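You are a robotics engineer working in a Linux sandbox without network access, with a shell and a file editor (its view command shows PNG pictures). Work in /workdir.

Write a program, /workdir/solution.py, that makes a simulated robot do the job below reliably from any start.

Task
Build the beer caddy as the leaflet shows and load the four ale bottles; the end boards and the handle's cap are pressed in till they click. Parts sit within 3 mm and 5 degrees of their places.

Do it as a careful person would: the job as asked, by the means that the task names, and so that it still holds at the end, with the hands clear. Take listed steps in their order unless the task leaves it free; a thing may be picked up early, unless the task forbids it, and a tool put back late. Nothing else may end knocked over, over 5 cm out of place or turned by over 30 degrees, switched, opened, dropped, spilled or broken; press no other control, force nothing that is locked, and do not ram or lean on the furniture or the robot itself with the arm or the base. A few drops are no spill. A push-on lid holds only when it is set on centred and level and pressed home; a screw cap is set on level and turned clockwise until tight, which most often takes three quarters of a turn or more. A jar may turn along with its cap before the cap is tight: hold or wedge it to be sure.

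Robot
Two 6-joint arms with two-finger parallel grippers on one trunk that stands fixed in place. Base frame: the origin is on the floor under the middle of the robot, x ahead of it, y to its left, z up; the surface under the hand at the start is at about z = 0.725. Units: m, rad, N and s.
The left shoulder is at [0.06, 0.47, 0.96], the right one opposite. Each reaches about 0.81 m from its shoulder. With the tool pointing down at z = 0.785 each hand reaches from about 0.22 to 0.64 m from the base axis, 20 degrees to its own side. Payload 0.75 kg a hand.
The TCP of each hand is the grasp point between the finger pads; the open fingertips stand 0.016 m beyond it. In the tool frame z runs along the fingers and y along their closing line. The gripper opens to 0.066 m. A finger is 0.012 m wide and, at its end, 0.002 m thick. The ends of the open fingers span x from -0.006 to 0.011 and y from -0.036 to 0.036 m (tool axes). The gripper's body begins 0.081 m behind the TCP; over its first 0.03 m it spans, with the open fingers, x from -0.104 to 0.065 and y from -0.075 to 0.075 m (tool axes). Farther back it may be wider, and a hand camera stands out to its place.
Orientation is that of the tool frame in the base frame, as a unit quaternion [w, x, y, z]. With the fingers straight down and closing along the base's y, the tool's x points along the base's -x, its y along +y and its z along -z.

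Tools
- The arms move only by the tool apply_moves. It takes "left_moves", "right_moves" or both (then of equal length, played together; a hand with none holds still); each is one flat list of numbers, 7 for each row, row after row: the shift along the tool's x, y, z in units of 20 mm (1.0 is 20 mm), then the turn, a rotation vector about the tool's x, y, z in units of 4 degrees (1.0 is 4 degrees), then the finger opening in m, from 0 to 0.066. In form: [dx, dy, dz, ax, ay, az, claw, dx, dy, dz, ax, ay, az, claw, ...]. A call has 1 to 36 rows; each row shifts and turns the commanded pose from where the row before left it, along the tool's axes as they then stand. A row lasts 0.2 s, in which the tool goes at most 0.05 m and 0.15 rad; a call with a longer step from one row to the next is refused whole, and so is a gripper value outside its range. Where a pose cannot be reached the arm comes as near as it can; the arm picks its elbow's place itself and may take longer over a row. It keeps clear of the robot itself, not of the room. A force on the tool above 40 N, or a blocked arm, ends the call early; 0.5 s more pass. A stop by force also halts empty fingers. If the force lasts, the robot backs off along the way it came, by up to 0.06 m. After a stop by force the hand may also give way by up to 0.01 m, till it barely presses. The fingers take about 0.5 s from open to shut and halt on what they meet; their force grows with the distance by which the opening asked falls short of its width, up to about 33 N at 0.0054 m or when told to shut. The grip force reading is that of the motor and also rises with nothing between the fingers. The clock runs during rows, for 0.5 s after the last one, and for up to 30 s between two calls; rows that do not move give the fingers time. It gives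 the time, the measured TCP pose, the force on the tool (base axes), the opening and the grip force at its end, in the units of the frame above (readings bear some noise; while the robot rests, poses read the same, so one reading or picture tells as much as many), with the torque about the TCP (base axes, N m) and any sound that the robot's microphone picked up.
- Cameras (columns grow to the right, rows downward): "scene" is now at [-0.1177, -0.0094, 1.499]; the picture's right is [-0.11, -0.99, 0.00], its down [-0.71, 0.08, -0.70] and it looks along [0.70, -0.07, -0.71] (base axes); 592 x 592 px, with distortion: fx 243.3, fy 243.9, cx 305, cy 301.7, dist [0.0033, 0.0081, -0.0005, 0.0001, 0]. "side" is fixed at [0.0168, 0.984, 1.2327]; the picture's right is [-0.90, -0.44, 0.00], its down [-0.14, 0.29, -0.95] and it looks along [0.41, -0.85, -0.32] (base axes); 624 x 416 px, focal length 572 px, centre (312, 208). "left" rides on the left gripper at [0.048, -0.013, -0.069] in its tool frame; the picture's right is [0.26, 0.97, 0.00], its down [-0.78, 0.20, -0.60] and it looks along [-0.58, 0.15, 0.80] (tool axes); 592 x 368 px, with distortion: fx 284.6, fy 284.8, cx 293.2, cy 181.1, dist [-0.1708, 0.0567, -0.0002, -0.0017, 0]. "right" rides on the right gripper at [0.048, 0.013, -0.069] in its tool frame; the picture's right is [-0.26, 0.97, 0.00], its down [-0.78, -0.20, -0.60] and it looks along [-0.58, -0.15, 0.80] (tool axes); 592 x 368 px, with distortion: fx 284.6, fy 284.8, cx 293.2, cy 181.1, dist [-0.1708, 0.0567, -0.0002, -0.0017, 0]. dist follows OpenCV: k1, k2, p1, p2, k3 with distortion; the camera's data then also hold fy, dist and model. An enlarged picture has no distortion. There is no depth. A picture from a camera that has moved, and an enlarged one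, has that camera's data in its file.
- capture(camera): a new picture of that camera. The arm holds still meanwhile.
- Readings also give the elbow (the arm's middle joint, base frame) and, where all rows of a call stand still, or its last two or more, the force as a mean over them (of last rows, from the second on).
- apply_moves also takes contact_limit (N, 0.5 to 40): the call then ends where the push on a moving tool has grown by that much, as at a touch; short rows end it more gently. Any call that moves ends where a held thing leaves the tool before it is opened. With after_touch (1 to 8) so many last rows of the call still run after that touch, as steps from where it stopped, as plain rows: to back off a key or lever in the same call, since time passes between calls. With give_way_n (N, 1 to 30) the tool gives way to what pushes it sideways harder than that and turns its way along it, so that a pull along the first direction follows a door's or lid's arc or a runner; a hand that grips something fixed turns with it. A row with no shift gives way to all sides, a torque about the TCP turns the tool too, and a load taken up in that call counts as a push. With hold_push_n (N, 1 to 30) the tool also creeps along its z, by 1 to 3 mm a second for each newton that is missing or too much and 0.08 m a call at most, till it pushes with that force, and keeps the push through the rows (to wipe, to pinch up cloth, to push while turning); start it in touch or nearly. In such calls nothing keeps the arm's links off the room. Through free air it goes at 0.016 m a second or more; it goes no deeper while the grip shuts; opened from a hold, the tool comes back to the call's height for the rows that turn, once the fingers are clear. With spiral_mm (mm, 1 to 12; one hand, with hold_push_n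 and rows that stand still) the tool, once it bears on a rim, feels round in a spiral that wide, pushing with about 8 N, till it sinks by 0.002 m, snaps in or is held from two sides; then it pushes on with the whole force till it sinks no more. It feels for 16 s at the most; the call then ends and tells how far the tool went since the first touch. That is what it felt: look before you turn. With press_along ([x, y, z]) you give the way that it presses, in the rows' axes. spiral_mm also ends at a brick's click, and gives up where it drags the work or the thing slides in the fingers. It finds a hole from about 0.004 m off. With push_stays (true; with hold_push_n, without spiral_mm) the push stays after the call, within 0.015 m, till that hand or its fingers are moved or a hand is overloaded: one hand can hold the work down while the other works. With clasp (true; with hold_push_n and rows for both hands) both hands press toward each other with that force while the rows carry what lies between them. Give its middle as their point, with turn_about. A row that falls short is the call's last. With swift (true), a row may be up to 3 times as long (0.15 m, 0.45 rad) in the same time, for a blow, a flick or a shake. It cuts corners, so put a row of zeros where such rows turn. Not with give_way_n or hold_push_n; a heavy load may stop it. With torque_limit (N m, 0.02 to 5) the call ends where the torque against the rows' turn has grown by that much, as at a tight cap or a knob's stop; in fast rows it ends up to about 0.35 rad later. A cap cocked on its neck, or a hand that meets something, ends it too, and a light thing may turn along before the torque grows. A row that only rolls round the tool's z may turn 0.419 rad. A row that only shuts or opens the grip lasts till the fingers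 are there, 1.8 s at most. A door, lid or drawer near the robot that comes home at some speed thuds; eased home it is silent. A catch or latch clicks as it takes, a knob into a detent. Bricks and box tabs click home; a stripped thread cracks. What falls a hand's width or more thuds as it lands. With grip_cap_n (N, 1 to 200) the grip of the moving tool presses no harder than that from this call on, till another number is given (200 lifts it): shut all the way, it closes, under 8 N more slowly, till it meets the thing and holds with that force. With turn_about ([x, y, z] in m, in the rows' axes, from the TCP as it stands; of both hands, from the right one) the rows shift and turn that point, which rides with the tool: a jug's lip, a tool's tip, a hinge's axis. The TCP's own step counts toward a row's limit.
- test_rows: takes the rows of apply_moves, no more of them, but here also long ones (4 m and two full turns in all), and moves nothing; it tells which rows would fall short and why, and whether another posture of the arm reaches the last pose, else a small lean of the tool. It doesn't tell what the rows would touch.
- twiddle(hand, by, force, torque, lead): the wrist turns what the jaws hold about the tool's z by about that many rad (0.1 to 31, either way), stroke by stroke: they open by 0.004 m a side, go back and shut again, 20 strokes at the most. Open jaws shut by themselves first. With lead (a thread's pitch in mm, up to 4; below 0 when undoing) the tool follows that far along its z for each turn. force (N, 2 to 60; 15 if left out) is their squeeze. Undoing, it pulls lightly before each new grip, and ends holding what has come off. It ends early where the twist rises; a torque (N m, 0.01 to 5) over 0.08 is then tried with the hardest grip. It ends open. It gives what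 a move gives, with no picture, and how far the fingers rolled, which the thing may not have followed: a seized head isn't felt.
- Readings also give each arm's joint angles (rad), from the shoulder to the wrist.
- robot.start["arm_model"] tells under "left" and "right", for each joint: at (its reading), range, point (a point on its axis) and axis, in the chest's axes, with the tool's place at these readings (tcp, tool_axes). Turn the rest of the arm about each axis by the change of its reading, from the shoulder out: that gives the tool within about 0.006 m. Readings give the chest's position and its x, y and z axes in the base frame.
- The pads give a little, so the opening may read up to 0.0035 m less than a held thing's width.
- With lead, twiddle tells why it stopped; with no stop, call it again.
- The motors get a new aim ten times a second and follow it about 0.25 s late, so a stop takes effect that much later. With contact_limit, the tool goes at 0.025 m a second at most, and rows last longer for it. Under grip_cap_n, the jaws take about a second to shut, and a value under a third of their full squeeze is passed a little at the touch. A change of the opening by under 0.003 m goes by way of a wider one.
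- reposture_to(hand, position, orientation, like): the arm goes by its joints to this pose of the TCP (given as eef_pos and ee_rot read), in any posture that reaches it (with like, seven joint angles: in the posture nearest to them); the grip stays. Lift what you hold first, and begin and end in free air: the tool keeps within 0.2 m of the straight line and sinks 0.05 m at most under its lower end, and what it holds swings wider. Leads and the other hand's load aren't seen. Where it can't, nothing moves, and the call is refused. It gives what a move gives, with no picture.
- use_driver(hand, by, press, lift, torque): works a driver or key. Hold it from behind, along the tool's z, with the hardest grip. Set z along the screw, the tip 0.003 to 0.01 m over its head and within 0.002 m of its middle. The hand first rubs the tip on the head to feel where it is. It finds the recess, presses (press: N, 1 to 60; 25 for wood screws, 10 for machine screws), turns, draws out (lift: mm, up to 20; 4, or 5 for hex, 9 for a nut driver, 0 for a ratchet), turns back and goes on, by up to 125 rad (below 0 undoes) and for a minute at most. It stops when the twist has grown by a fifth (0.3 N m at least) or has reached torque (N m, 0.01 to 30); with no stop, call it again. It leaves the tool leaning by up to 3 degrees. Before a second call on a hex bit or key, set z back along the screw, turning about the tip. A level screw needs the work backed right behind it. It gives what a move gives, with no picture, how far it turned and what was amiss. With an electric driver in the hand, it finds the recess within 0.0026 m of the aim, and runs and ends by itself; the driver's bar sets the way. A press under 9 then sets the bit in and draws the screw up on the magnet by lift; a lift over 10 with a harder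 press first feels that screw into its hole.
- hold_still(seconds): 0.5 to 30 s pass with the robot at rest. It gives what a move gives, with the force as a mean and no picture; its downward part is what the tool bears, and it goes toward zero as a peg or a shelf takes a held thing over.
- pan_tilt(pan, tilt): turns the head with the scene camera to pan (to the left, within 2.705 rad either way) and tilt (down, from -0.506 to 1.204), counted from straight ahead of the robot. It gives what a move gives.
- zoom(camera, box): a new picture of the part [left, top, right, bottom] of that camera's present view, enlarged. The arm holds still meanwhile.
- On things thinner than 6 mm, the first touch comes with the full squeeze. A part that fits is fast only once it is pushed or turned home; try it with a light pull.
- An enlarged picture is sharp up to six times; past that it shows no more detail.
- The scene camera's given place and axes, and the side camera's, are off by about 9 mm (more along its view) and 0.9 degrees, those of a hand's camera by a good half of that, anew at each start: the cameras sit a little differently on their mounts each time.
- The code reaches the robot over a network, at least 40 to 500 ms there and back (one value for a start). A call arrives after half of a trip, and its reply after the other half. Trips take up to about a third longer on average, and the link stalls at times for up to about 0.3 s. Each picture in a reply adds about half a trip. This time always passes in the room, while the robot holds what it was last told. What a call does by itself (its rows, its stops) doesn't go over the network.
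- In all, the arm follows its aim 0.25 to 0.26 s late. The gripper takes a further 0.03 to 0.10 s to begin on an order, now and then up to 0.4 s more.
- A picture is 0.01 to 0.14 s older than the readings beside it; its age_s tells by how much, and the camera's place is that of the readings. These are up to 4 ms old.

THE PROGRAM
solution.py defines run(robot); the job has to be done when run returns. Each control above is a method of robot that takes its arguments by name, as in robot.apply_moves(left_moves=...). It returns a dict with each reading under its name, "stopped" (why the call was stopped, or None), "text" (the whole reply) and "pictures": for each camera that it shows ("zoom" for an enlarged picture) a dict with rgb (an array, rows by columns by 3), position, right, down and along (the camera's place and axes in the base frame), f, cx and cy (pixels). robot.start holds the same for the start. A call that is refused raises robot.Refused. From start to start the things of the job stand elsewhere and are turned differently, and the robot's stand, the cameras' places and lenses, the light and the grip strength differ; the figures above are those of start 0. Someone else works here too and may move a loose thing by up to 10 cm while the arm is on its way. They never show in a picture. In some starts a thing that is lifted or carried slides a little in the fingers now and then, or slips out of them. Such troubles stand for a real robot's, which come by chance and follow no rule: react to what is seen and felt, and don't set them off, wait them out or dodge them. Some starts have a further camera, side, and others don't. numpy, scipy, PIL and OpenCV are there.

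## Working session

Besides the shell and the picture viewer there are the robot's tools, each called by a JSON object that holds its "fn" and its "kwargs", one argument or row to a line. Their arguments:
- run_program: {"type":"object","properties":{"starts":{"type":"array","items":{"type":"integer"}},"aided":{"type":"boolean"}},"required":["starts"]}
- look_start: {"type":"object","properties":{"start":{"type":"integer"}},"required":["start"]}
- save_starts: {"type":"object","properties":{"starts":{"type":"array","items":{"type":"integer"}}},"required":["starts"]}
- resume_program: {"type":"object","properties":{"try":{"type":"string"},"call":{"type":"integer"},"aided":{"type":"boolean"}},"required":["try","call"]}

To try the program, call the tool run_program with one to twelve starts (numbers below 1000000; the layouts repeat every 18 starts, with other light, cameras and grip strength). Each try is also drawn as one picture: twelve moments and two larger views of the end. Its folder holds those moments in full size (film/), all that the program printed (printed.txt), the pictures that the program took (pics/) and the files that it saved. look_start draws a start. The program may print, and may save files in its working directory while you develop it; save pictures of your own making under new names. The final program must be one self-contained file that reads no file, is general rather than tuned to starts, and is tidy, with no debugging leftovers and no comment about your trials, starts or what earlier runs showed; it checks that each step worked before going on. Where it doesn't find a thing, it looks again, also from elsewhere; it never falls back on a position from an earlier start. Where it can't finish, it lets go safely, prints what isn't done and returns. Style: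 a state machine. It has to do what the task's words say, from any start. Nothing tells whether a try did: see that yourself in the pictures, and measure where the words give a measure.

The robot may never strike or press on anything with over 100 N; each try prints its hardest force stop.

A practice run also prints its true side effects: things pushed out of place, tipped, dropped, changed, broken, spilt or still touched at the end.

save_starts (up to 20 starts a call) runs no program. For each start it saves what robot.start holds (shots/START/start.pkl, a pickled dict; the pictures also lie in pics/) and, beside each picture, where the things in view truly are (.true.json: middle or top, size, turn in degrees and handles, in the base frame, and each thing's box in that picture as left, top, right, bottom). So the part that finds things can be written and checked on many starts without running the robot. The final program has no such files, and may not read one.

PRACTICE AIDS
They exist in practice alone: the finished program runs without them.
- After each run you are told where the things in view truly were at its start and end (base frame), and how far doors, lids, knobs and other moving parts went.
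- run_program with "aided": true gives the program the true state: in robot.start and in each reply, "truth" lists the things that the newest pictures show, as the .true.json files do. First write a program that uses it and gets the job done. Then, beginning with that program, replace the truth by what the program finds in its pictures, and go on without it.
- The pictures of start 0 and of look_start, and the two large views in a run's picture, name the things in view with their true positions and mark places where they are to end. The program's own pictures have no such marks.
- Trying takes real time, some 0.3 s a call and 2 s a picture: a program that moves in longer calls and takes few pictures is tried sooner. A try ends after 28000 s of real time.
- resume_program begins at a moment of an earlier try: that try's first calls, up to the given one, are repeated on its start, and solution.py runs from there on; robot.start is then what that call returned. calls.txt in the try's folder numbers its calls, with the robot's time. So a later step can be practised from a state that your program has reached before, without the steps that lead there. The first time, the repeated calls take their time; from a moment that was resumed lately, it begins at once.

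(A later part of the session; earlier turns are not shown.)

```bash
cd /workdir; cat src/f_arm.py src/g_scene.py
```

```text
# ---------------------------------------------------------------- the arms

class Setback(Exception):
    """A step did not work."""


class Obstacles:
    """Hulls and balls that an arm has to keep clear of."""

    def __init__(self, hulls, balls=()):
        self.hulls = [np.float32(hull) for hull in hulls]
        self.planes = np.vstack(self.hulls)
        self.starts = np.cumsum([0] + [len(hull) for hull in hulls[:-1]])
        self.balls = np.reshape(balls, (-1, 4))

    def gaps(self, balls):
        """The free space round each ball, up to 5 cm."""
        centres, radii = np.float32(balls[..., :3].reshape(-1, 3)), balls[..., 3].ravel()
        gaps = radii + 0.05
        low, high = centres.min(0), centres.max(0)
        nearest = np.minimum(self.planes[:, :3] * low, self.planes[:, :3] * high).sum(1) + self.planes[:, 3]
        for hull, least in zip(self.hulls, np.maximum.reduceat(nearest, self.starts)):
            if least < 0.09:
                gaps = np.minimum(gaps, (hull[:, :3] @ centres.T + hull[:, 3:]).max(0))
        near = self.balls[((self.balls[:, :3] > low - 0.13) & (self.balls[:, :3] < high + 0.13)).all(1)]
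        if len(near):
            gaps = np.minimum(gaps, (cdist(centres, near[:, :3]) - near[:, 3]).min(1))
        return (gaps - radii).reshape(balls.shape[:-1])


class Route:
    """A free way between two postures: random trees grow from both till they meet.

    Near its ends the way may be as tight as the ends are. A heavy load is kept level.
    """

    def __init__(self, arm, ends, obstacles, hand, load):
        self.arm, self.ends, self.obstacles, self.hand = arm, np.array(ends), obstacles, hand
        self.weight, self.random = WEIGHTS[load.name] if load else 0, arm.scene.belief.random
        self.level = self.weight > 1
        self.anchors = arm.balls(self.ends, hand)
        self.tight = np.minimum(obstacles.gaps(self.anchors) - 3 * MM, 6 * MM)
        self.least_slack, self.margin = min(arm.linkage.slack(self.ends, self.weight).min() - 0.01, 0), 0

    def advance(self, a, b):
        """The free postures at the start of the leg from a to b, and whether that is all of it."""
        fine = self.arm.leg(a, b, 0.018, self.level)
        sound = ((self.arm.linkage.slack(fine, self.weight) > self.least_slack)
                 & (np.abs(np.diff([a, *fine], axis=0)).max(1) < 0.25))
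        for first in range(0, len(fine), 12):
            balls = self.arm.balls(fine[first:first + 12], self.hand)
            away = np.linalg.norm(balls[:, None] - self.anchors, axis=3)
            needed = np.minimum((self.tight + 0.12 * away).min(1), self.margin)
            free = sound[first:first + 12] & (self.obstacles.gaps(balls) >= needed).all(1)
            if not free.all():
                return fine[:first + free.argmin()], False
        return fine, True

    def sample(self, tree, scatter):
        """A posture near the tree or near the straight way."""
        random = self.random
        for _ in range(30):
            a, b = self.arm.pose_at(np.array([tree[random.integers(len(tree))][-1], self.ends[random.integers(2)]]))
            T = blend(a, b, random.uniform() ** 2) @ shift(-random.uniform(0, 0.08) * Z * (random.uniform() < 0.3))
            T[:3, :3] = rot(random.normal(0, 4 * scatter * random.uniform(), 3) * (Z if self.level else 1)) @ T[:3, :3]
            T[:3, 3] += scatter * (random.normal(size=3) * random.uniform() + random.uniform(0, 2) * Z)
            q = self.arm.posture(T)
            if self.arm.linkage.slack(q, self.weight) > 0.03:
                break
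        return q

    def extend(self, tree, goal):
        """Grows the tree, a list of ways from its root, toward a posture; tells whether it got there."""
        way = tree[np.argmin(np.square(np.array([way[-1] for way in tree]) - goal) @ [4, 4, 2, 1, 1, 0.5])]
        free, arrived = self.advance(way[-1], goal)
        if arrived or len(free) > 3:
            tree.append(way + [goal if arrived else free[-2]])
        return arrived

    def shortened(self, way):
        corners = [way.pop(0)]
        while way:
            farthest = next((k for k in range(len(way) - 1, 0, -1) if self.advance(corners[-1], way[k])[1]), 0)
            corners.append(way[farthest])
            way = way[farthest + 1:]
        return corners

    def find(self):
        trees = [[self.ends[0]]], [[self.ends[1]]]
        for count in range(1000):
            self.margin = np.interp(count, (60, 300), (0.022, 0.009))
            tree, other = trees[::(-1) ** count]
            size = len(tree)
            if count == 300:
                for corner in self.arm.last_way:
                    self.extend(tree, corner)
            elif count:
                self.extend(tree, self.sample(tree, np.interp(count, (0, 150), (0.04, 0.14))))
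            if (not count or len(tree) > size) and self.extend(other, tree[-1][-1]):
                corners = self.arm.last_way = self.shortened(trees[0][-1] + trees[1][-1][-2::-1])
                pace = np.interp(self.weight, (0, 2, 5), (0.03, 0.02, 0.012))
                legs = [self.arm.leg(a, b, pace, self.level) for a, b in zip(corners, corners[1:])]
                return [*np.vstack(legs), self.ends[1], self.ends[1]]
        return None


class Arm:
    """One arm with its camera. Postures are joint readings; poses are true ones, as believed.

    The joints are soft, so every command leads the wanted posture by what weight, friction and
    the wanted push take away from it.
    """

    PLAY = spread_of(0.6, 0.08)
    STIFFNESS = np.array([50, 260, 240, 60, 95, 25])
    FRICTION = np.array([3.5, 10, 5.5, 3, 3, 5]) * 1e-3
    SHIVER = np.outer([*np.linspace(3.6, 1, 12) * (-1) ** np.arange(12), 0, 0], [3, 13, -10, 4, 5, 6]) * 1e-3

    def __init__(self, scene, side):
        start, belief = scene.robot.start, scene.belief
        self.scene, self.side, self.held, self.claw = scene, side, None, OPEN
        self.slop, self.bound_for, self.last_way = 0.02, [], []
        self.linkage = Linkage(start["arm_model"][side])
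        self.root = shift(self.linkage.shoulder + start["chest position"])
        outward = np.sign(self.root[1, 3])
        self.home = pose(rot(-0.4 * outward * Z) @ rot(2.9 * Y), (0.35, 0.39 * outward, 1.06))
        self.shoulder = Frame(belief, None, self.root, spread_of((6, 4, 2), 0.3))
        self.joints = Joints(belief, self.shoulder, self.linkage, np.array([0.7, 0.7, 0.7, 2.5, 3, 5]) * DEG)
        self.tool = Frame(belief, self.joints, np.eye(4), self.PLAY)
        self.fingers = Part(belief, "fingers", None, self.tool, spread=spread_of(0.5, 0.5))
        self.note(start)
        self.restart(self.root @ self.linkage.tool(self.q + self.droop(self.q)))
        picture = start["pictures"][side]
        self.mount = inv(self.reading) @ lens_pose(picture)
        self.camera = Camera(belief, side, picture, self.tool, self.mount, spread_of(4, 0.4))

    def restart(self, command):
        self.command, self.aim, self.settled = command, self.q, 0
        self.thrust = self.lag = np.zeros(6)

    def note(self, reply):
        w, *axis = reply[self.side + "_ee_rot"]
        self.read(pose(rot(unit(axis) * 2 * np.arctan2(norm(axis), w)), reply[self.side + "_eef_pos"]))
        self.width = reply[self.side + "_gripper_width"]
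        self.fingers.shape = finger_shape(round(self.width, 3))

    def read(self, reading):
        self.reading, self.q = reading, self.linkage.solve(inv(self.root) @ reading)
        kept = np.exp(-norm(self.q - self.joints.read))
        self.tool.fade(kept, self.PLAY)
        self.tool.T = blend(np.eye(4), self.tool.T, kept)
        self.joints.read = self.q
        self.joints.correct(0)

    def posture(self, T):
        return self.linkage.solve(inv(self.shoulder.T) @ T @ inv(self.tool.T)) - self.joints.offsets

    def pose_at(self, q):
        return self.shoulder.T @ self.linkage.tool(q + self.joints.offsets) @ self.tool.T

    def bringing(self, T):
        """The tool's pose that brings the held part to T."""
        return T @ inv(self.held.T)

    def hand(self):
        if self.held:
            return np.vstack([hand_balls(self.width), moved(self.held.shape.balls, self.held.T)])
        return hand_balls(self.claw)

    def balls(self, postures, hand):
        """Balls round the forearm and the hand, for each posture."""
        _, _, elbow, wrist, _, _, tool = self.linkage.links(postures + self.joints.offsets)
        along = np.linspace(0, 1, 9)[:, None]
        forearm = elbow[:, None, :3, 3] * (1 - along) + wrist[:, None, :3, 3] * along
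        centres = np.concatenate([forearm, hand[:, :3] @ tool[:, :3, :3].swapaxes(1, 2) + tool[:, None, :3, 3]], 1)
        radii = np.broadcast_to(np.r_[np.full(9, 0.042), hand[:, 3] + self.slop], centres.shape[:2])
        return np.dstack([apply(self.shoulder.T, centres), radii])

    def hulls(self):
        """What the arm hides from a camera."""
        links = self.linkage.links(self.q + self.joints.offsets)
        return (placed(GRIPPER.hulls + self.fingers.shape.hulls, self.shoulder.T @ links[6])
                + placed(FOREARM.hulls, self.shoulder.T @ links[4]))

    def clearance(self, postures, obstacles, hand):
        """The least free space in each posture; negative where the arm can't take it."""
        gaps = np.full(len(postures), -1.0)
        within = np.flatnonzero(self.linkage.slack(postures) > 0)
        for first in range(0, len(within), 60):
            some = within[first:first + 60]
            gaps[some] = obstacles.gaps(self.balls(postures[some], hand)).min(1)
        return gaps

    def give(self, q, *loads):
        """How far the joints yield to loads, each a link, a point on it and the force that it exerts."""
        frames = np.array(self.linkage.links(q))
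        axes, torques = frames[np.arange(6), :3, Linkage.AXES], np.zeros(6)
        for link, point, force in loads:
            levers = apply(frames[link], point) - frames[:link, :3, 3]
            torques[:link] += (axes[:link] * (levers @ skew(force))).sum(1)
        return torques * self.linkage.signs / self.STIFFNESS

    def droop(self, q):
        loads = [(link, ZERO, weight * Z) for link, weight in Linkage.WEIGHTS.items()]
        if self.held:
            loads.append((6, apply(self.held.T, self.held.shape.middle()), WEIGHTS[self.held.name] * Z))
        return self.give(q, *loads)

    def rows(self, postures):
        """The rows that take the command through these postures."""
        rows = []
        for T in self.root @ self.linkage.tool(np.array([q + self.droop(q) + self.lag for q in postures])):
            step = twist_of(inv(self.command) @ T)
            step /= max(1, norm(step[:3]) / 0.049, norm(step[3:]) / 0.148)
            rows.append([*step[:3] / 0.02, *step[3:] / (4 * DEG), self.claw])
            self.command = self.command @ nudge(step)
        return rows

    def follow(self, postures):
        self.aim = postures[-1]
        self.thrust = self.lag = np.zeros(6)
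        self.scene.play({self: self.rows(postures)})

    def leg(self, a, b, pace, straight):
        """Postures from a to b that start and end gently; pace is the tool's way in a row."""
        A, *_, B = stages = self.linkage.tool(np.linspace(a, b, 2 if straight else 6))
        way = sum(max(norm((T - S)[:3, 3]), 0.36 * angle_between(S, T)) for S, T in zip(stages, stages[1:]))
        shares = ramp(max(way / pace, np.abs(a - b).max() / 0.11))
        if not straight:
            return a + np.outer(shares, b - a)
        return self.linkage.solve(np.array([blend(A, B, share) for share in shares]))

    def nearby(self, T):
        """The posture for a pose that is to be reached in a straight line."""
        q = self.posture(T)
        if self.linkage.slack(self.leg(self.aim, q, 0.01, True)).min() < -0.095 or np.abs(q - self.aim).max() > 3:
            raise Setback(f"the {self.side} arm can't reach")
        return q

    def stroke(self, T, *pushes, pace=0.005, dwell=2):
        """Rows for a slow straight move to T that builds up pushes, each a point of the tool and a force."""
        q = self.nearby(T)
        thrust = self.give(q, *[(6, point, force) for point, force in pushes])
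        path = self.leg(self.aim + self.thrust, q + thrust, pace, True)
        path += self.FRICTION * np.tanh((q + thrust - self.q) / 0.004)
        self.aim, self.thrust = q, thrust
        return self.rows([*path] + [path[-1]] * dwell + [q + thrust] * bool(dwell))

    def glide(self, T, *pushes, pace=0.005):
        self.scene.play({self: self.stroke(T, *pushes, pace=pace)})

    def allow_for_lag(self):
        """Makes further strokes lead by most of what the last one, in free air, fell short."""
        self.lag = np.clip(self.lag + 0.7 * (self.aim - self.q), -0.015, 0.015)

    def settle(self, T):
        """Brings the tool to rest at T in free air; a dying shiver frees the joints from their friction."""
        for _ in range(3):
            q = self.nearby(T)
            self.follow([*self.leg(self.aim, q, 0.012, True), *(q + self.SHIVER)])
            self.settled += 1
            shown = self.root @ self.linkage.tool(self.q + self.droop(self.q))
            self.command = blend(self.command, shown, max(1 / self.settled, 0.4))
            if self.miss(T) < 2 * MM:
                break

    def miss(self, T):
        return norm(twist_of(inv(T) @ self.tool.world()) * [1, 1, 1, 0.1, 0.1, 0.1])

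    def grip(self, opening):
        self.claw = opening
        self.scene.play({self: self.rows([self.aim + self.thrust] * 5)})

    def travel(self, T):
        ends, obstacles = np.array([self.aim, self.posture(T)]), self.scene.obstacles(self)
        if obstacles.gaps(self.balls(ends, self.hand())).min() < 0:
            obstacles = self.scene.obstacles(self, ignore=self.scene.lost)
        route = Route(self, ends, obstacles, self.hand(), self.held)
        postures = route.tight[1].min() > -0.015 and route.find()
        if not postures:
            raise Setback(f"the {self.side} arm has no free way")
        self.follow(postures)

    def back_off(self, by):
        self.glide(self.pose_at(self.aim) @ shift(-by * Z), pace=0.008)

    def retire(self):
        if not self.held and self.miss(self.home) > 0.05:
            self.travel(self.home)


# ---------------------------------------------------------------- the scene

class Scene:
    """The arms, the parts and the room, and the calls to the robot that keep them up to date."""

    def __init__(self, robot):
        self.robot, self.belief = robot, Belief()
        self.left, self.right = self.arms = Arm(self, "left"), Arm(self, "right")
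        self.fixed = [Camera(self.belief, name, picture, None, lens_pose(picture), spread_of((7, 7, 12), 0.8))
                      for name, picture in robot.start["pictures"].items() if name in ("scene", "side")]
        self.parts, self.lost, self.room, self.clicks = [], [], shift((0.185, 0.2, BENCH_Z)), 0

    def other(self, arm):
        return self.right if arm is self.left else self.left

    def free_arm(self, point):
        """The arm on the point's side, unless it holds something."""
        arm = self.left if point[1] > 0 else self.right
        return self.other(arm) if arm.held else arm

    def holder(self, part):
        return next((arm for arm in self.arms if arm.held is part), None)

    def add(self, name, parent=None, T=np.eye(4), spread=spread_of(1.2, 0.7)):
        self.parts.append(Part(self.belief, name, SHAPES[name], parent, T, spread))
        return self.parts[-1]

    def named(self, name):
        return [part for part in self.parts if part.name == name]

    def family(self, part):
        """The part with all that is mounted on it."""
        return [part] + [member for child in self.parts if child.parent is part for member in self.family(child)]

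    def known(self):
        return [part for part in self.parts if not any(part in self.family(lost) for lost in self.lost)]

    def play(self, rows):
        """Plays each arm's rows together."""
        count = max(map(len, rows.values()))
        rows = {arm: own + [[0] * 6 + [arm.claw]] * (count - len(own)) for arm, own in rows.items()}
        for first in range(0, count, 36):
            reply = self.robot.apply_moves(
                **{arm.side + "_moves": np.ravel(own[first:first + 36]).tolist() for arm, own in rows.items()})
            self.clicks += str(reply.get("heard")).count("snap")
            for arm in self.arms:
                arm.note(reply)
            shortfalls = np.array(re.findall(r"short by ([\d.]+) m and ([\d.]+) rad", reply["text"]) + [(0, 0)], float)
            if reply["stopped"] or (shortfalls > (0.008, 0.05)).any():
                for arm in rows:
                    arm.restart(arm.reading)
                raise Setback(reply["stopped"] or "out of reach")

    def obstacles(self, arm=None, ignore=()):
        """The room and the parts; for one arm, the other one too. What is lost may stand anywhere."""
        hulls = placed(ROOM.hulls, self.room) + TRUNK.hulls
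        for part in self.known():
            if part not in ignore and not (arm and arm.held is part):
                hulls += part.hulls()
        if any(part not in ignore for part in self.lost):
            hulls += placed(ANYWHERE.hulls, self.room)
        if arm is None:
            return Obstacles(hulls)
        other = self.other(arm)
        return Obstacles(hulls, other.balls(np.array([other.q, *other.bound_for]), hand_balls(other.width)))

    def screens(self, camera):
        """All that may hide something from the camera, apart from the hand that bears it."""
        things = self.known() + [arm for arm in self.arms if arm.camera is not camera]
        return placed(SHELF.hulls, self.room) + [hull for thing in things for hull in thing.hulls()]

    def snap(self, camera, points, border):
        """A picture from the camera, enlarged to these points."""
        data = self.robot.zoom(camera=camera.name, box=camera.box(points, border))["pictures"]["zoom"]
        for arm in self.arms:
            if arm.camera is camera:
                arm.read(lens_pose(data) @ inv(arm.mount))
        return Picture(data, camera)

    def blinds(self, camera):
        """The hulls that hide things from the camera, in its frame."""
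        fingers = [hull for arm in self.arms if arm.camera is camera for hull in arm.fingers.hulls()]
        return placed(self.screens(camera) + fingers, inv(camera.world()))

    def fit(self, picture, parts, least):
        return self.belief.fit(picture, parts, lambda: self.blinds(picture.camera), least)

    def unsettle(self, part, mm, degrees):
        """Allows for a part's having moved: in the fingers, or on what it stands on."""
        if self.holder(part):
            part.loosen(spread_of((mm, mm / 3, mm), (degrees / 2, degrees, degrees / 2)), inv(part.T))
            if part.name == "bottle":
                part.pin_upright(2 * DEG, shift(inv(part.T)[2, 3] * Z))
        elif part.parent is None:
            part.loosen(spread_of((mm, mm, 0), (0, 0, degrees)), inv(part.world()) @ shift(part.middle()))
        else:
            part.loosen(spread_of(mm, degrees), shift(part.shape.middle()))

    def track(self, picture, part, members):
        """Fits a part with its members, allowing for more and more motion; tells whether that worked."""
        good, start, results = GOOD_FIT[part.name], self.belief.save(), []
        for mm, degrees in ((0.15, 0.1), (2, 2), (6, 7)):
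            self.unsettle(part, mm, degrees)
            share = self.fit(picture, members, 0) or 0
            results.append((share - 0.015 * mm, self.belief.save()))
            self.belief.restore(start)
            if share > good + 0.2:
                break
        share, state = max(results, key=lambda result: result[0])
        self.belief.restore(state if share >= good else start)
        return share >= good

    def look(self, camera, *parts):
        """Takes a picture of the parts and tells for each whether it was there."""
        families = [[part] + [member for member in self.family(part) if member not in parts] for part in parts]
        points = np.vstack([member.corners() for members in families for member in members])
        doubt = max(norm(part.doubt(camera)[:3]) for part in parts)
        picture = self.snap(camera, points, 0.008 + 2 * doubt)
        return np.array([self.track(picture, members[0], members) for members in families])

    def view(self, arm, *parts, **wishes):
        """Takes the arm's camera to where it sees the parts well and looks at them."""
        arm.travel(self.vantage(arm, parts, **wishes))
        return self.look(arm.camera, *parts)

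    def confirm(self, part):
        """Tells whether a free hand's camera, from a new place, sees the part about where it is thought to be."""
        arm = self.free_arm(part.middle())
        self.other(arm).retire()
        self.unsettle(part, 1, 0.5)
        return any(self.view(arm, part, unlike=[arm.q]).all() for _ in range(2))

    def outlooks(self, arm, focus, distances, heights, unlike):
        """Some free postures, unlike certain others, in which the arm's camera looks at focus."""
        random = self.belief.random
        bearing, roll = random.uniform(-np.pi, np.pi, (2, 4000))
        height = random.uniform(*heights, 4000) * DEG
        poses = np.tile(np.eye(4), (4000, 1, 1))
        poses[:, :3, :3] = Rotation.from_euler("ZYZ", np.c_[bearing, np.pi / 2 + height, roll]).as_matrix()
        poses[:, :3, 3] = focus - random.uniform(*distances, (4000, 1)) * poses[:, :3, 2]
        postures = arm.posture(poses @ turn(-0.2 * X) @ inv(arm.camera.T))
        postures = postures[(arm.linkage.slack(postures) > 0.12) & (np.abs(postures[:, 3]) < 2)]
        for q in unlike:
            apart = np.linalg.norm((arm.pose_at(postures) - arm.pose_at(q)) @ arm.camera.T[:, 3], axis=1)
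            postures = postures[(np.abs(postures - q).max(1) > 0.7) & (apart > 0.09)]
        postures = postures[np.argsort(np.abs(postures - arm.q).max(1) + random.uniform(0, 2, len(postures)))][:400]
        return postures[arm.clearance(postures, self.obstacles(arm), arm.hand()) > 0.035][:30]

    def vantage(self, arm, parts, focus=None, distances=(0.17, 0.36), heights=(20, 75), unlike=()):
        """The tool pose from which a part, or one against another, is measured best."""
        focus = parts[-1].middle() if focus is None else focus
        postures = self.outlooks(arm, focus, distances, heights, unlike)
        if len(postures) < 4:
            postures = np.vstack([postures, self.outlooks(arm, focus, (distances[0], 0.55), (heights[0], 88), unlike)])
        if not len(postures):
            raise Setback(f"the {arm.side} arm has no place to look from")
        screens, fingers = self.screens(arm.camera), placed(arm.fingers.shape.hulls, inv(arm.camera.T))
        costs = []
        for q in postures:
            back = inv(arm.pose_at(q) @ arm.camera.T)
            error = expected_error(arm.camera, back, parts, focus, placed(screens, back) + fingers)
            costs.append(np.log(error) + 0.15 * np.abs(q - arm.q).max())
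        return arm.pose_at(postures[np.argmin(costs)])

    def witnesses(self, parts, focus):
        """The better one of the fixed cameras, if it can measure one part against another."""
        errors = [expected_error(camera, inv(camera.world()), parts, focus, self.blinds(camera)) for camera in self.fixed]
        return [self.fixed[np.argmin(errors)]] if min(errors) < 10 * MM else []


def expected_error(camera, back, parts, focus, blinds):
    """How well a picture would tell where a part is at focus, or one against another."""
    wanted = np.hstack([sign * adjoint(shift(-focus) @ part.world()) * part.measurable
                        for sign, part in zip((1, -1), parts)])
    wanted[3:] *= 0.08
    outline = Outline(camera.lens, [part.shape for part in parts], [back @ part.world() for part in parts], blinds)
    normal = np.diag(np.tile(spread_of(5, 2), len(parts)) ** -2)
    if len(outline):
        normal += outline.information(outline.apart, outline.apart)[0]
    return np.sqrt(np.trace(wanted @ np.linalg.solve(normal, wanted.T)))


GOOD_FIT = dict(brink=0.6, base=0.65, board=0.65, slat=0.62, rack=0.6, handle=0.6, cap=0.55, bottle=0.5)
```

```bash
cd /workdir; cat src/h_search.py src/i_plan.py
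```

```text
# ---------------------------------------------------------------- finding things

def grid(xs, ys, zs):
    return np.array(list(itertools.product(xs, ys, zs))) * MM


def circle(radius, z):
    return turns(10)[:, :3, 0] * radius * MM + z * MM * Z


# Colours against the bench's, as the logarithms of red over green, green over blue and brightness, with their spreads.
COLOURS = dict(wood=((0, -0.02, -0.08), (0.08, 0.1, 0.4)), brown=((0, -0.21, -0.4), (0.08, 0.08, 0.27)),
               green=((-0.38, -0.23, -0.7), (0.19, 0.12, 0.5)), red=((0.7, -0.26, -0.38), (0.42, 0.18, 0.55)),
               glass=((-0.06, -0.26, -0.65), (0.14, 0.13, 0.42)), grey=((-0.24, -0.36, -0.05), (0.09, 0.11, 0.4)))

# Points of each thing that show a colour, or (False) don't.
PATCHES = dict(
    brink=[("wood", True, grid((6, 14), range(-220, 221, 20), [0])),
           ("wood", False, grid((-6, -14, -30), range(-220, 221, 20), [0]))],
    base=[("brown", True, grid(range(-84, 85, 56), range(-87, 88, 58), [20])),
          ("brown", False, np.vstack([grid((-112, 112), (-70, 0, 70), [10]), grid((-70, 0, 70), (-116, 116), [10])]))],
    rack=[("grey", True, grid((-118, -67, -18, 28, 77, 118), (-88, -65, 65, 88), [8]))],
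    board=[("wood", True, np.vstack([grid((-60, 0, 60), [0], (30, 90)), grid([0], [0], (130, 165, 202))]))],
    slat=[("green", True, grid([0], range(-90, 91, 20), [34]))],
    handle=[("brown", True, grid([0], [0], [-6]))],
    cap=[("brown", True, circle(6, 10)), ("wood", True, circle(25, 8))],
    bottle=[("red", True, circle(4, 203)), ("glass", True, np.vstack([circle(20, 125), circle(4, 160)]))])

GOOD_COLOURS = dict(brink=0.6, base=0.3, rack=0.25, board=0.3, slat=0.4, handle=0.4, cap=0.45, bottle=0.5)

# The poses in which each thing may rest on the bench.
RESTS = dict(brink=turns(1), base=turns(36)[:18], rack=turns(36), cap=turns(1), bottle=turns(1),
             board=turns(36) @ pose(rot(np.pi / 2 * X), (0, 0.1, 0.006)),
             slat=turns(36) @ pose(rot(np.pi / 2 * Y), (-0.02, 0, 0.004)),
             handle=turns(36) @ pose(rot(92.2 * DEG * X), (0, 0, 0.015)))


class Colouring:
    """How well the pixels of a picture match each colour."""

    def __init__(self, picture, bench):
        self.picture, self.back = picture, inv(picture.camera.world())
        tints = np.dstack([-np.diff(picture.log), picture.log.mean(2)])
        shown = tints[self.cells(bench)]
        tints -= np.median(shown[shown[:, 1] >= np.percentile(shown[:, 1], 70)], 0)
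        self.matches = {name: np.pad(1 / (1 + (((tints - mean) / spread) ** 2).sum(2)[1:-1, 1:-1] ** 2), 1,
                                     constant_values=0.2) for name, (mean, spread) in COLOURS.items()}

    def cells(self, points):
        pixels = np.rint(np.clip(self.picture.project(apply(self.back, points)), 0, self.picture.size - 1)).astype(int)
        return pixels[..., 1], pixels[..., 0]

    def scores(self, members, rest, spots):
        """How well the colours bear out that the first member, with the others on it, rests at each spot."""
        shares = []
        for member in members:
            for colour, shown, points in PATCHES[member.name]:
                points = apply(rest @ member.seen_from(members[0]), points)
                share = self.matches[colour][self.cells(spots[:, None] + points)].mean(1)
                shares.append(share if shown else (1 - share) ** 2)
        return np.prod(shares, 0) ** (1 / len(shares))


class Search:
    """Looks for things of a kind anywhere on the bench: colours suggest places, and the edges have to bear them out."""

    SPOTS = grid(range(190, 690, 6), range(-480, 480, 6), [BENCH_Z / MM])

    def __init__(self, scene, parts, near=None, hints=()):
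        self.scene, self.parts, self.hints, self.odds = scene, parts, hints, np.ones(len(self.SPOTS))
        scene.lost += [part for part in parts if part not in scene.lost]
        if near is not None:
            self.odds = 0.05 + np.exp(-(self.distances(near) / 0.13) ** 4)
        self.odds *= self.SPOTS[:, 0] > scene.room[0, 3]
        self.unseen = self.odds * (self.taken().gaps(np.c_[self.SPOTS + 0.005 * Z, 0 * self.odds]) > 0)

    def distances(self, points):
        return cdist(self.SPOTS[:, :2], np.atleast_2d(points)[:, :2]).min(1)

    def taken(self):
        hulls = [hull for part in self.scene.known() for hull in part.hulls()]
        return Obstacles(placed(SHELF.hulls, self.scene.room) + hulls)

    def missing(self):
        return [part for part in self.parts if part in self.scene.lost]

    def run(self, cameras):
        """Tries these cameras from where they are, then the free hands' cameras from one place after another."""
        for camera in itertools.chain(cameras, self.round_trip()):
            sought = self.missing()
            self.scan(camera)
            for part in sought:
                if part not in self.scene.lost and not self.scene.confirm(part):
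                    self.scene.lost.append(part)
                    self.odds[self.distances(part.middle()) < 0.02] *= 1e-3
            if not self.missing():
                return
        raise Setback(f"a {self.parts[0].name} isn't found")

    def round_trip(self):
        """Takes a hand's camera to the stretch of bench that is most worth a look, again and again."""
        scene, some, tried = self.scene, self.SPOTS[::23], []
        for _ in range(8):
            focus = some[(np.exp(-(cdist(some, some) / 0.14) ** 2) @ self.unseen[::23]).argmax()]
            arm, probe = scene.free_arm(focus), self.missing()[0]
            probe.T = shift(focus) @ RESTS[probe.name][0]
            self.unseen[self.distances(focus) < 0.15] *= 0.7
            scene.other(arm).retire()
            arm.travel(scene.vantage(arm, [probe], distances=(0.3, 0.48), heights=(45, 88), unlike=tried[-2:]))
            tried.append(arm.q)
            yield arm.camera

    def scan(self, camera):
        scene, size = self.scene, np.ptp(self.parts[0].shape.corners, axis=0)
        shown, back, blinds = self.unseen > 0.1 * self.unseen.max(), inv(camera.world()), scene.blinds(camera)
        for height in (0.01, size[2]):
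            seen = apply(back, self.SPOTS[shown] + height * Z)
            shown[shown] = camera.lens.shows(seen) & ~hidden(blinds, ZERO, seen)
            if shown.sum() < 100:
                return
        picture = scene.snap(camera, np.vstack([self.SPOTS[shown], self.SPOTS[shown] + size[2] * Z]), size.max() / 2)
        colouring = Colouring(picture, self.SPOTS[shown])
        self.unseen[shown] *= 0.3
        while self.missing() and self.spot(colouring, self.missing()[0]):
            pass

    def guesses(self, colouring, members):
        """The free poses that the colours suggest, each with its score; the best first."""
        rests, balls = RESTS[members[0].name], members[0].shape.balls
        scores = np.array([colouring.scores(members, rest, self.SPOTS) for rest in rests]) * self.odds ** 0.05
        least, taken = GOOD_COLOURS[members[0].name], self.taken()
        while scores.max() > least:
            rest, spot = np.unravel_index(scores.argmax(), scores.shape)
            T, score = shift(self.SPOTS[spot]) @ rests[rest], scores.max()
            alike = [angle_between(T, other) < 25 * DEG for other in rests]
            scores[np.ix_(alike, np.abs(self.SPOTS - self.SPOTS[spot]).max(1) < 0.02)] = 0
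            if not len(balls) or taken.gaps(moved(balls, T)).min() > -6 * MM:
                least = max(least, 0.65 * score)
                yield T, score

    def spot(self, colouring, part):
        """Tells whether the part is in the picture, and is still there in an enlarged one."""
        scene, picture, members = self.scene, colouring.picture, self.scene.family(part)
        guesses = [*((T, 1) for T in self.hints), *itertools.islice(self.guesses(colouring, members), 8)]
        twins = [other.middle() for other in scene.known() if other.name == part.name]
        start, results = scene.belief.save(), []
        scene.lost.remove(part)
        for T, score in guesses:
            part.reset(None, T, spread_of(0.5, 0.2))
            scene.unsettle(part, 7, 5)
            share = scene.fit(picture, members, 0) or 0
            if share > GOOD_FIT[part.name] + 0.1 and all(norm(part.middle() - twin) > 0.03 for twin in twins):
                results.append((share + 0.5 * score, scene.belief.save()))
            scene.belief.restore(start)
        if results:
            scene.belief.restore(max(results, key=lambda result: result[0])[1])
            if scene.look(picture.camera, part).all():
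                return True
        scene.belief.restore(start)
        scene.lost.append(part)
        return False


# ---------------------------------------------------------------- grips and plans

LIFTS = dict(base=0.028, board=0.06, slat=0.045, handle=0.04, cap=0.03, bottle=0.03)


def for_at_most(seconds, items):
    """The items, for as long as the time to think about them lasts."""
    deadline = time.process_time() + seconds
    return itertools.takewhile(lambda _: time.process_time() < deadline, items)


@dataclasses.dataclass
class Grips:
    """Tool poses on a part, what each costs, the part's width there, and how far to open and stand back."""
    poses: np.ndarray
    costs: np.ndarray
    width: float
    opening: float
    back: float

    def swept(self, grip):
        """Balls round the open hand on its way to a grip."""
        hand = hand_balls(self.opening)
        return np.vstack([moved(hand, grip @ shift(-back * Z)) for back in (0, self.back / 2, self.back)])


def pinches(name, width, opening, closings, down, spots, tilts, cost, reach=0, back=40):
    """Grips at each spot, with the tool tilted about the closing line, either way round."""
    poses, costs = [], []
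    for closing, spot, tilt, flip in itertools.product(closings, spots, tilts, (1, -1)):
        along = rot(tilt * DEG * closing) @ down
        axes = np.array([np.cross(flip * closing, along), flip * closing, along])
        poses.append(pose(axes.T, np.array(spot) * MM) @ shift((-2.7 * MM, 0, -reach * MM)))
        costs.append(cost(*spot, abs(tilt)))
    grips = Grips(np.array(poses), np.array(costs), width * MM, opening * MM, back * MM)
    if name is None:
        return grips
    free = Obstacles(SHAPES[name].hulls).gaps(np.array([grips.swept(grip) for grip in poses])).min(1) > 1.5 * MM
    return dataclasses.replace(grips, poses=grips.poses[free], costs=grips.costs[free])


GRIPS = dict(
    base=pinches(None, 46, 62, unit([(41, 35, 0), (-41, 35, 0)]), -Z, [(0, 0, 14)], range(-30, 31, 10),
                 lambda x, y, z, tilt: tilt / 60, reach=16),
    board=pinches("board", 12, 28, [Y], -Z, [(0, 0, 160)] + [(side * x, 0, z) for side in (1, -1)
                                                            for x, z in ((12, 155), (25, 140), (42, 112))],
                  range(-90, 91, 15), lambda x, y, z, tilt: abs(x) / 40 + tilt / 300, back=70),
    slat=pinches("slat", 8, 26, [X], -Z, [(0, y, 31) for y in range(-60, 61, 15)], range(-70, 71, 10),
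                 lambda x, y, z, tilt: abs(y) / 60 + tilt / 300, reach=3),
    handle=pinches("handle", 30, 48, [X], Z, [(0, 0, -6)], range(20, 101, 10),
                   lambda x, y, z, tilt: abs(tilt - 60) / 200, reach=4),
    cap=pinches("cap", 30, 48, [X], -Z, [(0, 0, 11)], range(0, 51, 10),
                lambda x, y, z, tilt: tilt / 200, reach=9),
    bottle=pinches("bottle", 26, 46, [X], -Z, [(0, 0, 160), (0, 0, 184), (0, 0, 199)], range(20, 81, 10),
                   lambda x, y, z, tilt: abs(tilt - 55) / 100 + abs(z - 184) / 50, reach=5, back=50))
POKES = pinches(None, 0, 5, [X], Z, [(0, 0, -13.2)], range(0, 41, 10), lambda x, y, z, tilt: tilt / 40, reach=16.5)


@dataclasses.dataclass
class Berth:
    """Where a part is to go or lies: equally good poses on a host, and the hand's way in, as shifts from them."""
    host: Part
    seats: np.ndarray
    entry: list

    def axes(self):
        return self.host.world() if self.host else np.eye(4)

    def world(self, seat, offset=ZERO):
        return self.axes() @ shift(offset) @ seat

    def gate(self, seat):
        return self.world(seat, self.entry[0])


@dataclasses.dataclass
class Hold:
    """An arm's grip on a part that stands at a pose."""
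    arm: Arm
    grip: np.ndarray
    at: np.ndarray

    def posture(self, offset=ZERO):
        return self.arm.posture(shift(offset) @ self.at @ self.grip)


@dataclasses.dataclass
class Plan:
    """One hold, or two with a handover between them, and the seat that the last one gets to."""
    cost: float
    holds: list
    seat: np.ndarray


class Planner:
    """Finds the holds that take one part from where it is to a berth."""

    HANDOVER_COST = 1.5

    def __init__(self, scene, part, berth, grips, lift=ZERO, ignore=(), agreed=()):
        self.scene, self.part, self.berth, self.grips = scene, part, berth, grips
        self.lift, self.agreed = lift, agreed
        self.holder, self.obstacles = scene.holder(part), scene.obstacles(ignore=[*scene.family(part), *ignore])

    def strain(self, arm, berth, grips):
        """How awkward each grip is at each seat and on the way in; infinite where it can't be done."""
        hand = hand_balls(self.grips.opening)
        tools = [berth.world(berth.seats, offset)[:, None] @ grips for offset in berth.entry]
        weights = [[WEIGHTS[self.part.name]]] * len(tools) + [[0], [0]]
        tools += [tools[-1] @ shift(-back * Z) for back in (self.grips.back / 2, self.grips.back)]
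        postures = arm.posture(np.reshape(tools, (len(tools), -1, 4, 4)))
        slack = arm.linkage.slack(postures, np.array(weights)).min(0)
        least_slack, least_gap = (0, -5 * MM) if arm is self.holder else (0.03, 0)
        gaps = np.where((slack > least_slack) & (np.ptp(postures, axis=0).max(1) < 1.5), 1.0, -1.0)
        for some in postures:
            alive = gaps > least_gap
            gaps[alive] = np.minimum(gaps[alive], arm.clearance(some[alive], self.obstacles, hand))
        costs = (8 * np.maximum(0.55 - slack, 0) ** 2 + 15 * np.maximum(0.2 - slack, 0)
                 + 0.15 * np.abs(postures[0, :, 3]) + 2 * np.maximum(1 - gaps / 0.02, 0) ** 2)
        return np.where(gaps > least_gap, costs, np.inf).reshape(len(berth.seats), -1)

    def takings(self, arm):
        """The poses of the part, the grips that the arm can take on it and the cost of each pair."""
        if self.holder:
            poses, grips = self.part.world()[None], inv(self.part.T)[None]
            costs = np.full((1, 1), 0 if arm is self.holder else np.inf)
        else:
            poses, grips = self.part.world() @ SYMMETRIES[self.part.name], self.grips.poses
            costs = 0.7 * self.strain(arm, Berth(None, poses, [self.lift, ZERO]), grips) + self.grips.costs
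        usable = np.isfinite(costs).any(0)
        return poses, grips[usable], costs[:, usable]

    def passable(self, hold, goal, offset=ZERO):
        hand = np.vstack([hand_balls(self.grips.width), moved(self.part.shape.balls, inv(hold.grip))])
        ends = hold.posture(offset), hold.arm.posture(goal @ hold.grip)
        return Route(hold.arm, ends, self.obstacles, hand, self.part).find()

    def transit(self, arm, starts, goals, grips):
        """What it costs to carry the part from each start to each goal with each grip."""
        change = arm.posture(starts[:, None] @ grips)[:, None] - arm.posture(goals[:, None] @ grips)
        return 0.1 * np.linalg.norm(change, axis=3) + 5 * np.maximum(np.abs(change[..., 3] + change[..., 5]) - 3, 0)

    def direct(self, arm, poses, grips, taking):
        """The plans in which the arm does it all."""
        seats = self.berth.seats
        costs = (taking[:, None] + self.transit(arm, poses, self.berth.gate(seats), grips)
                 + 1.5 * self.strain(arm, self.berth, grips))
        for grip, cost in zip(grips, np.moveaxis(costs, 2, 0)):
            start, seat = np.unravel_index(cost.argmin(), cost.shape)
            yield Plan(cost.min(), [Hold(arm, grip, poses[start])], seats[seat])

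    def meetings(self):
        """Upright poses of the part in free air between the arms, with the one agreed on in an earlier plan."""
        random, shape = self.scene.belief.random, self.part.shape
        upright = self.berth.world(self.berth.seats[0])[:3, :3]
        poses = np.array([pose(rot(random.uniform(0, 2 * np.pi) * Z) @ upright,
                               random.uniform((0.22, -0.06, 0.9), (0.38, 0.06, 1.06))) @ shift(-shape.middle())
                          for _ in range(300)])
        room = self.obstacles.gaps(np.array([moved(shape.balls, T) for T in poses])).min(1)
        roomiest = poses[np.argsort(-np.minimum(room, 0.04), kind="stable")[:100]]
        return Berth(None, np.array([*self.agreed, *roomiest]), [ZERO])

    def relayed(self, giver, poses, grips, taking):
        """The best plans in which the giver hands the part to the other arm."""
        taker, meeting, seats, plans = self.scene.other(giver), self.meetings(), self.berth.seats, []
        putting = 1.5 * self.strain(taker, self.berth, self.grips.poses) + 2 * self.grips.costs
        usable = np.isfinite(putting).any(0)
        if not usable.any():
            return plans
        seconds = self.grips.poses[usable]
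        giving = (taking[:, None] + self.transit(giver, poses, meeting.seats, grips)
                  + 0.5 * self.strain(giver, meeting, grips))
        getting = (putting[:, None, usable] + self.transit(taker, self.berth.gate(seats), meeting.seats, seconds)
                   + 0.5 * self.strain(taker, meeting, seconds))
        passing = giving.min(0)[:, :, None] + getting.min(0)[:, None]
        costs = passing.min(0) + self.HANDOVER_COST
        for depth, least in ((0, 0.025), (-0.04, 0.06), (-0.1, 0.09)):
            costs[cdist(grips @ [0, 0, depth, 1], seconds @ [0, 0, depth, 1]) < least] = np.inf
        for first, second in zip(*np.unravel_index(np.argsort(costs, None)[:400], costs.shape)):
            if np.isinf(costs[first, second]) or len(plans) == 20:
                break
            gap = ball_gap(self.grips.swept(grips[first]), self.grips.swept(seconds[second]))
            if gap > 0.006:
                place = passing[:, first, second].argmin()
                holds = [Hold(giver, grips[first], poses[giving[:, place, first].argmin()]),
                         Hold(taker, seconds[second], meeting.seats[place])]
                plans.append(Plan(costs[first, second] + 100 * max(0.016 - gap, 0), holds,
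                                  seats[getting[:, place, second].argmin()]))
        return plans

    def workable(self, plans):
        """The cheapest of the plans that has a free way."""
        for plan in for_at_most(12, sorted(plans, key=lambda plan: plan.cost)[:4]):
            goals = [hold.at for hold in plan.holds[1:]] + [self.berth.gate(plan.seat)]
            offsets = ZERO if self.holder else self.lift, ZERO
            if np.isfinite(plan.cost) and all(map(self.passable, plan.holds, goals, offsets)):
                return plan
        return None

    def best(self):
        takings = [(arm, *self.takings(arm)) for arm in self.scene.arms]
        takings = [taking for taking in takings if len(taking[2])]
        directs = [plan for taking in takings for plan in self.direct(*taking)]
        easy = self.workable([plan for plan in directs if plan.cost < 2 * self.HANDOVER_COST])
        if easy:
            return easy
        relays = [plan for taking in takings for plan in self.relayed(*taking)]
        groups = sorted((directs, relays), key=lambda plans: min((plan.cost for plan in plans), default=0))
        return self.workable(groups[0]) or self.workable(groups[1])
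```

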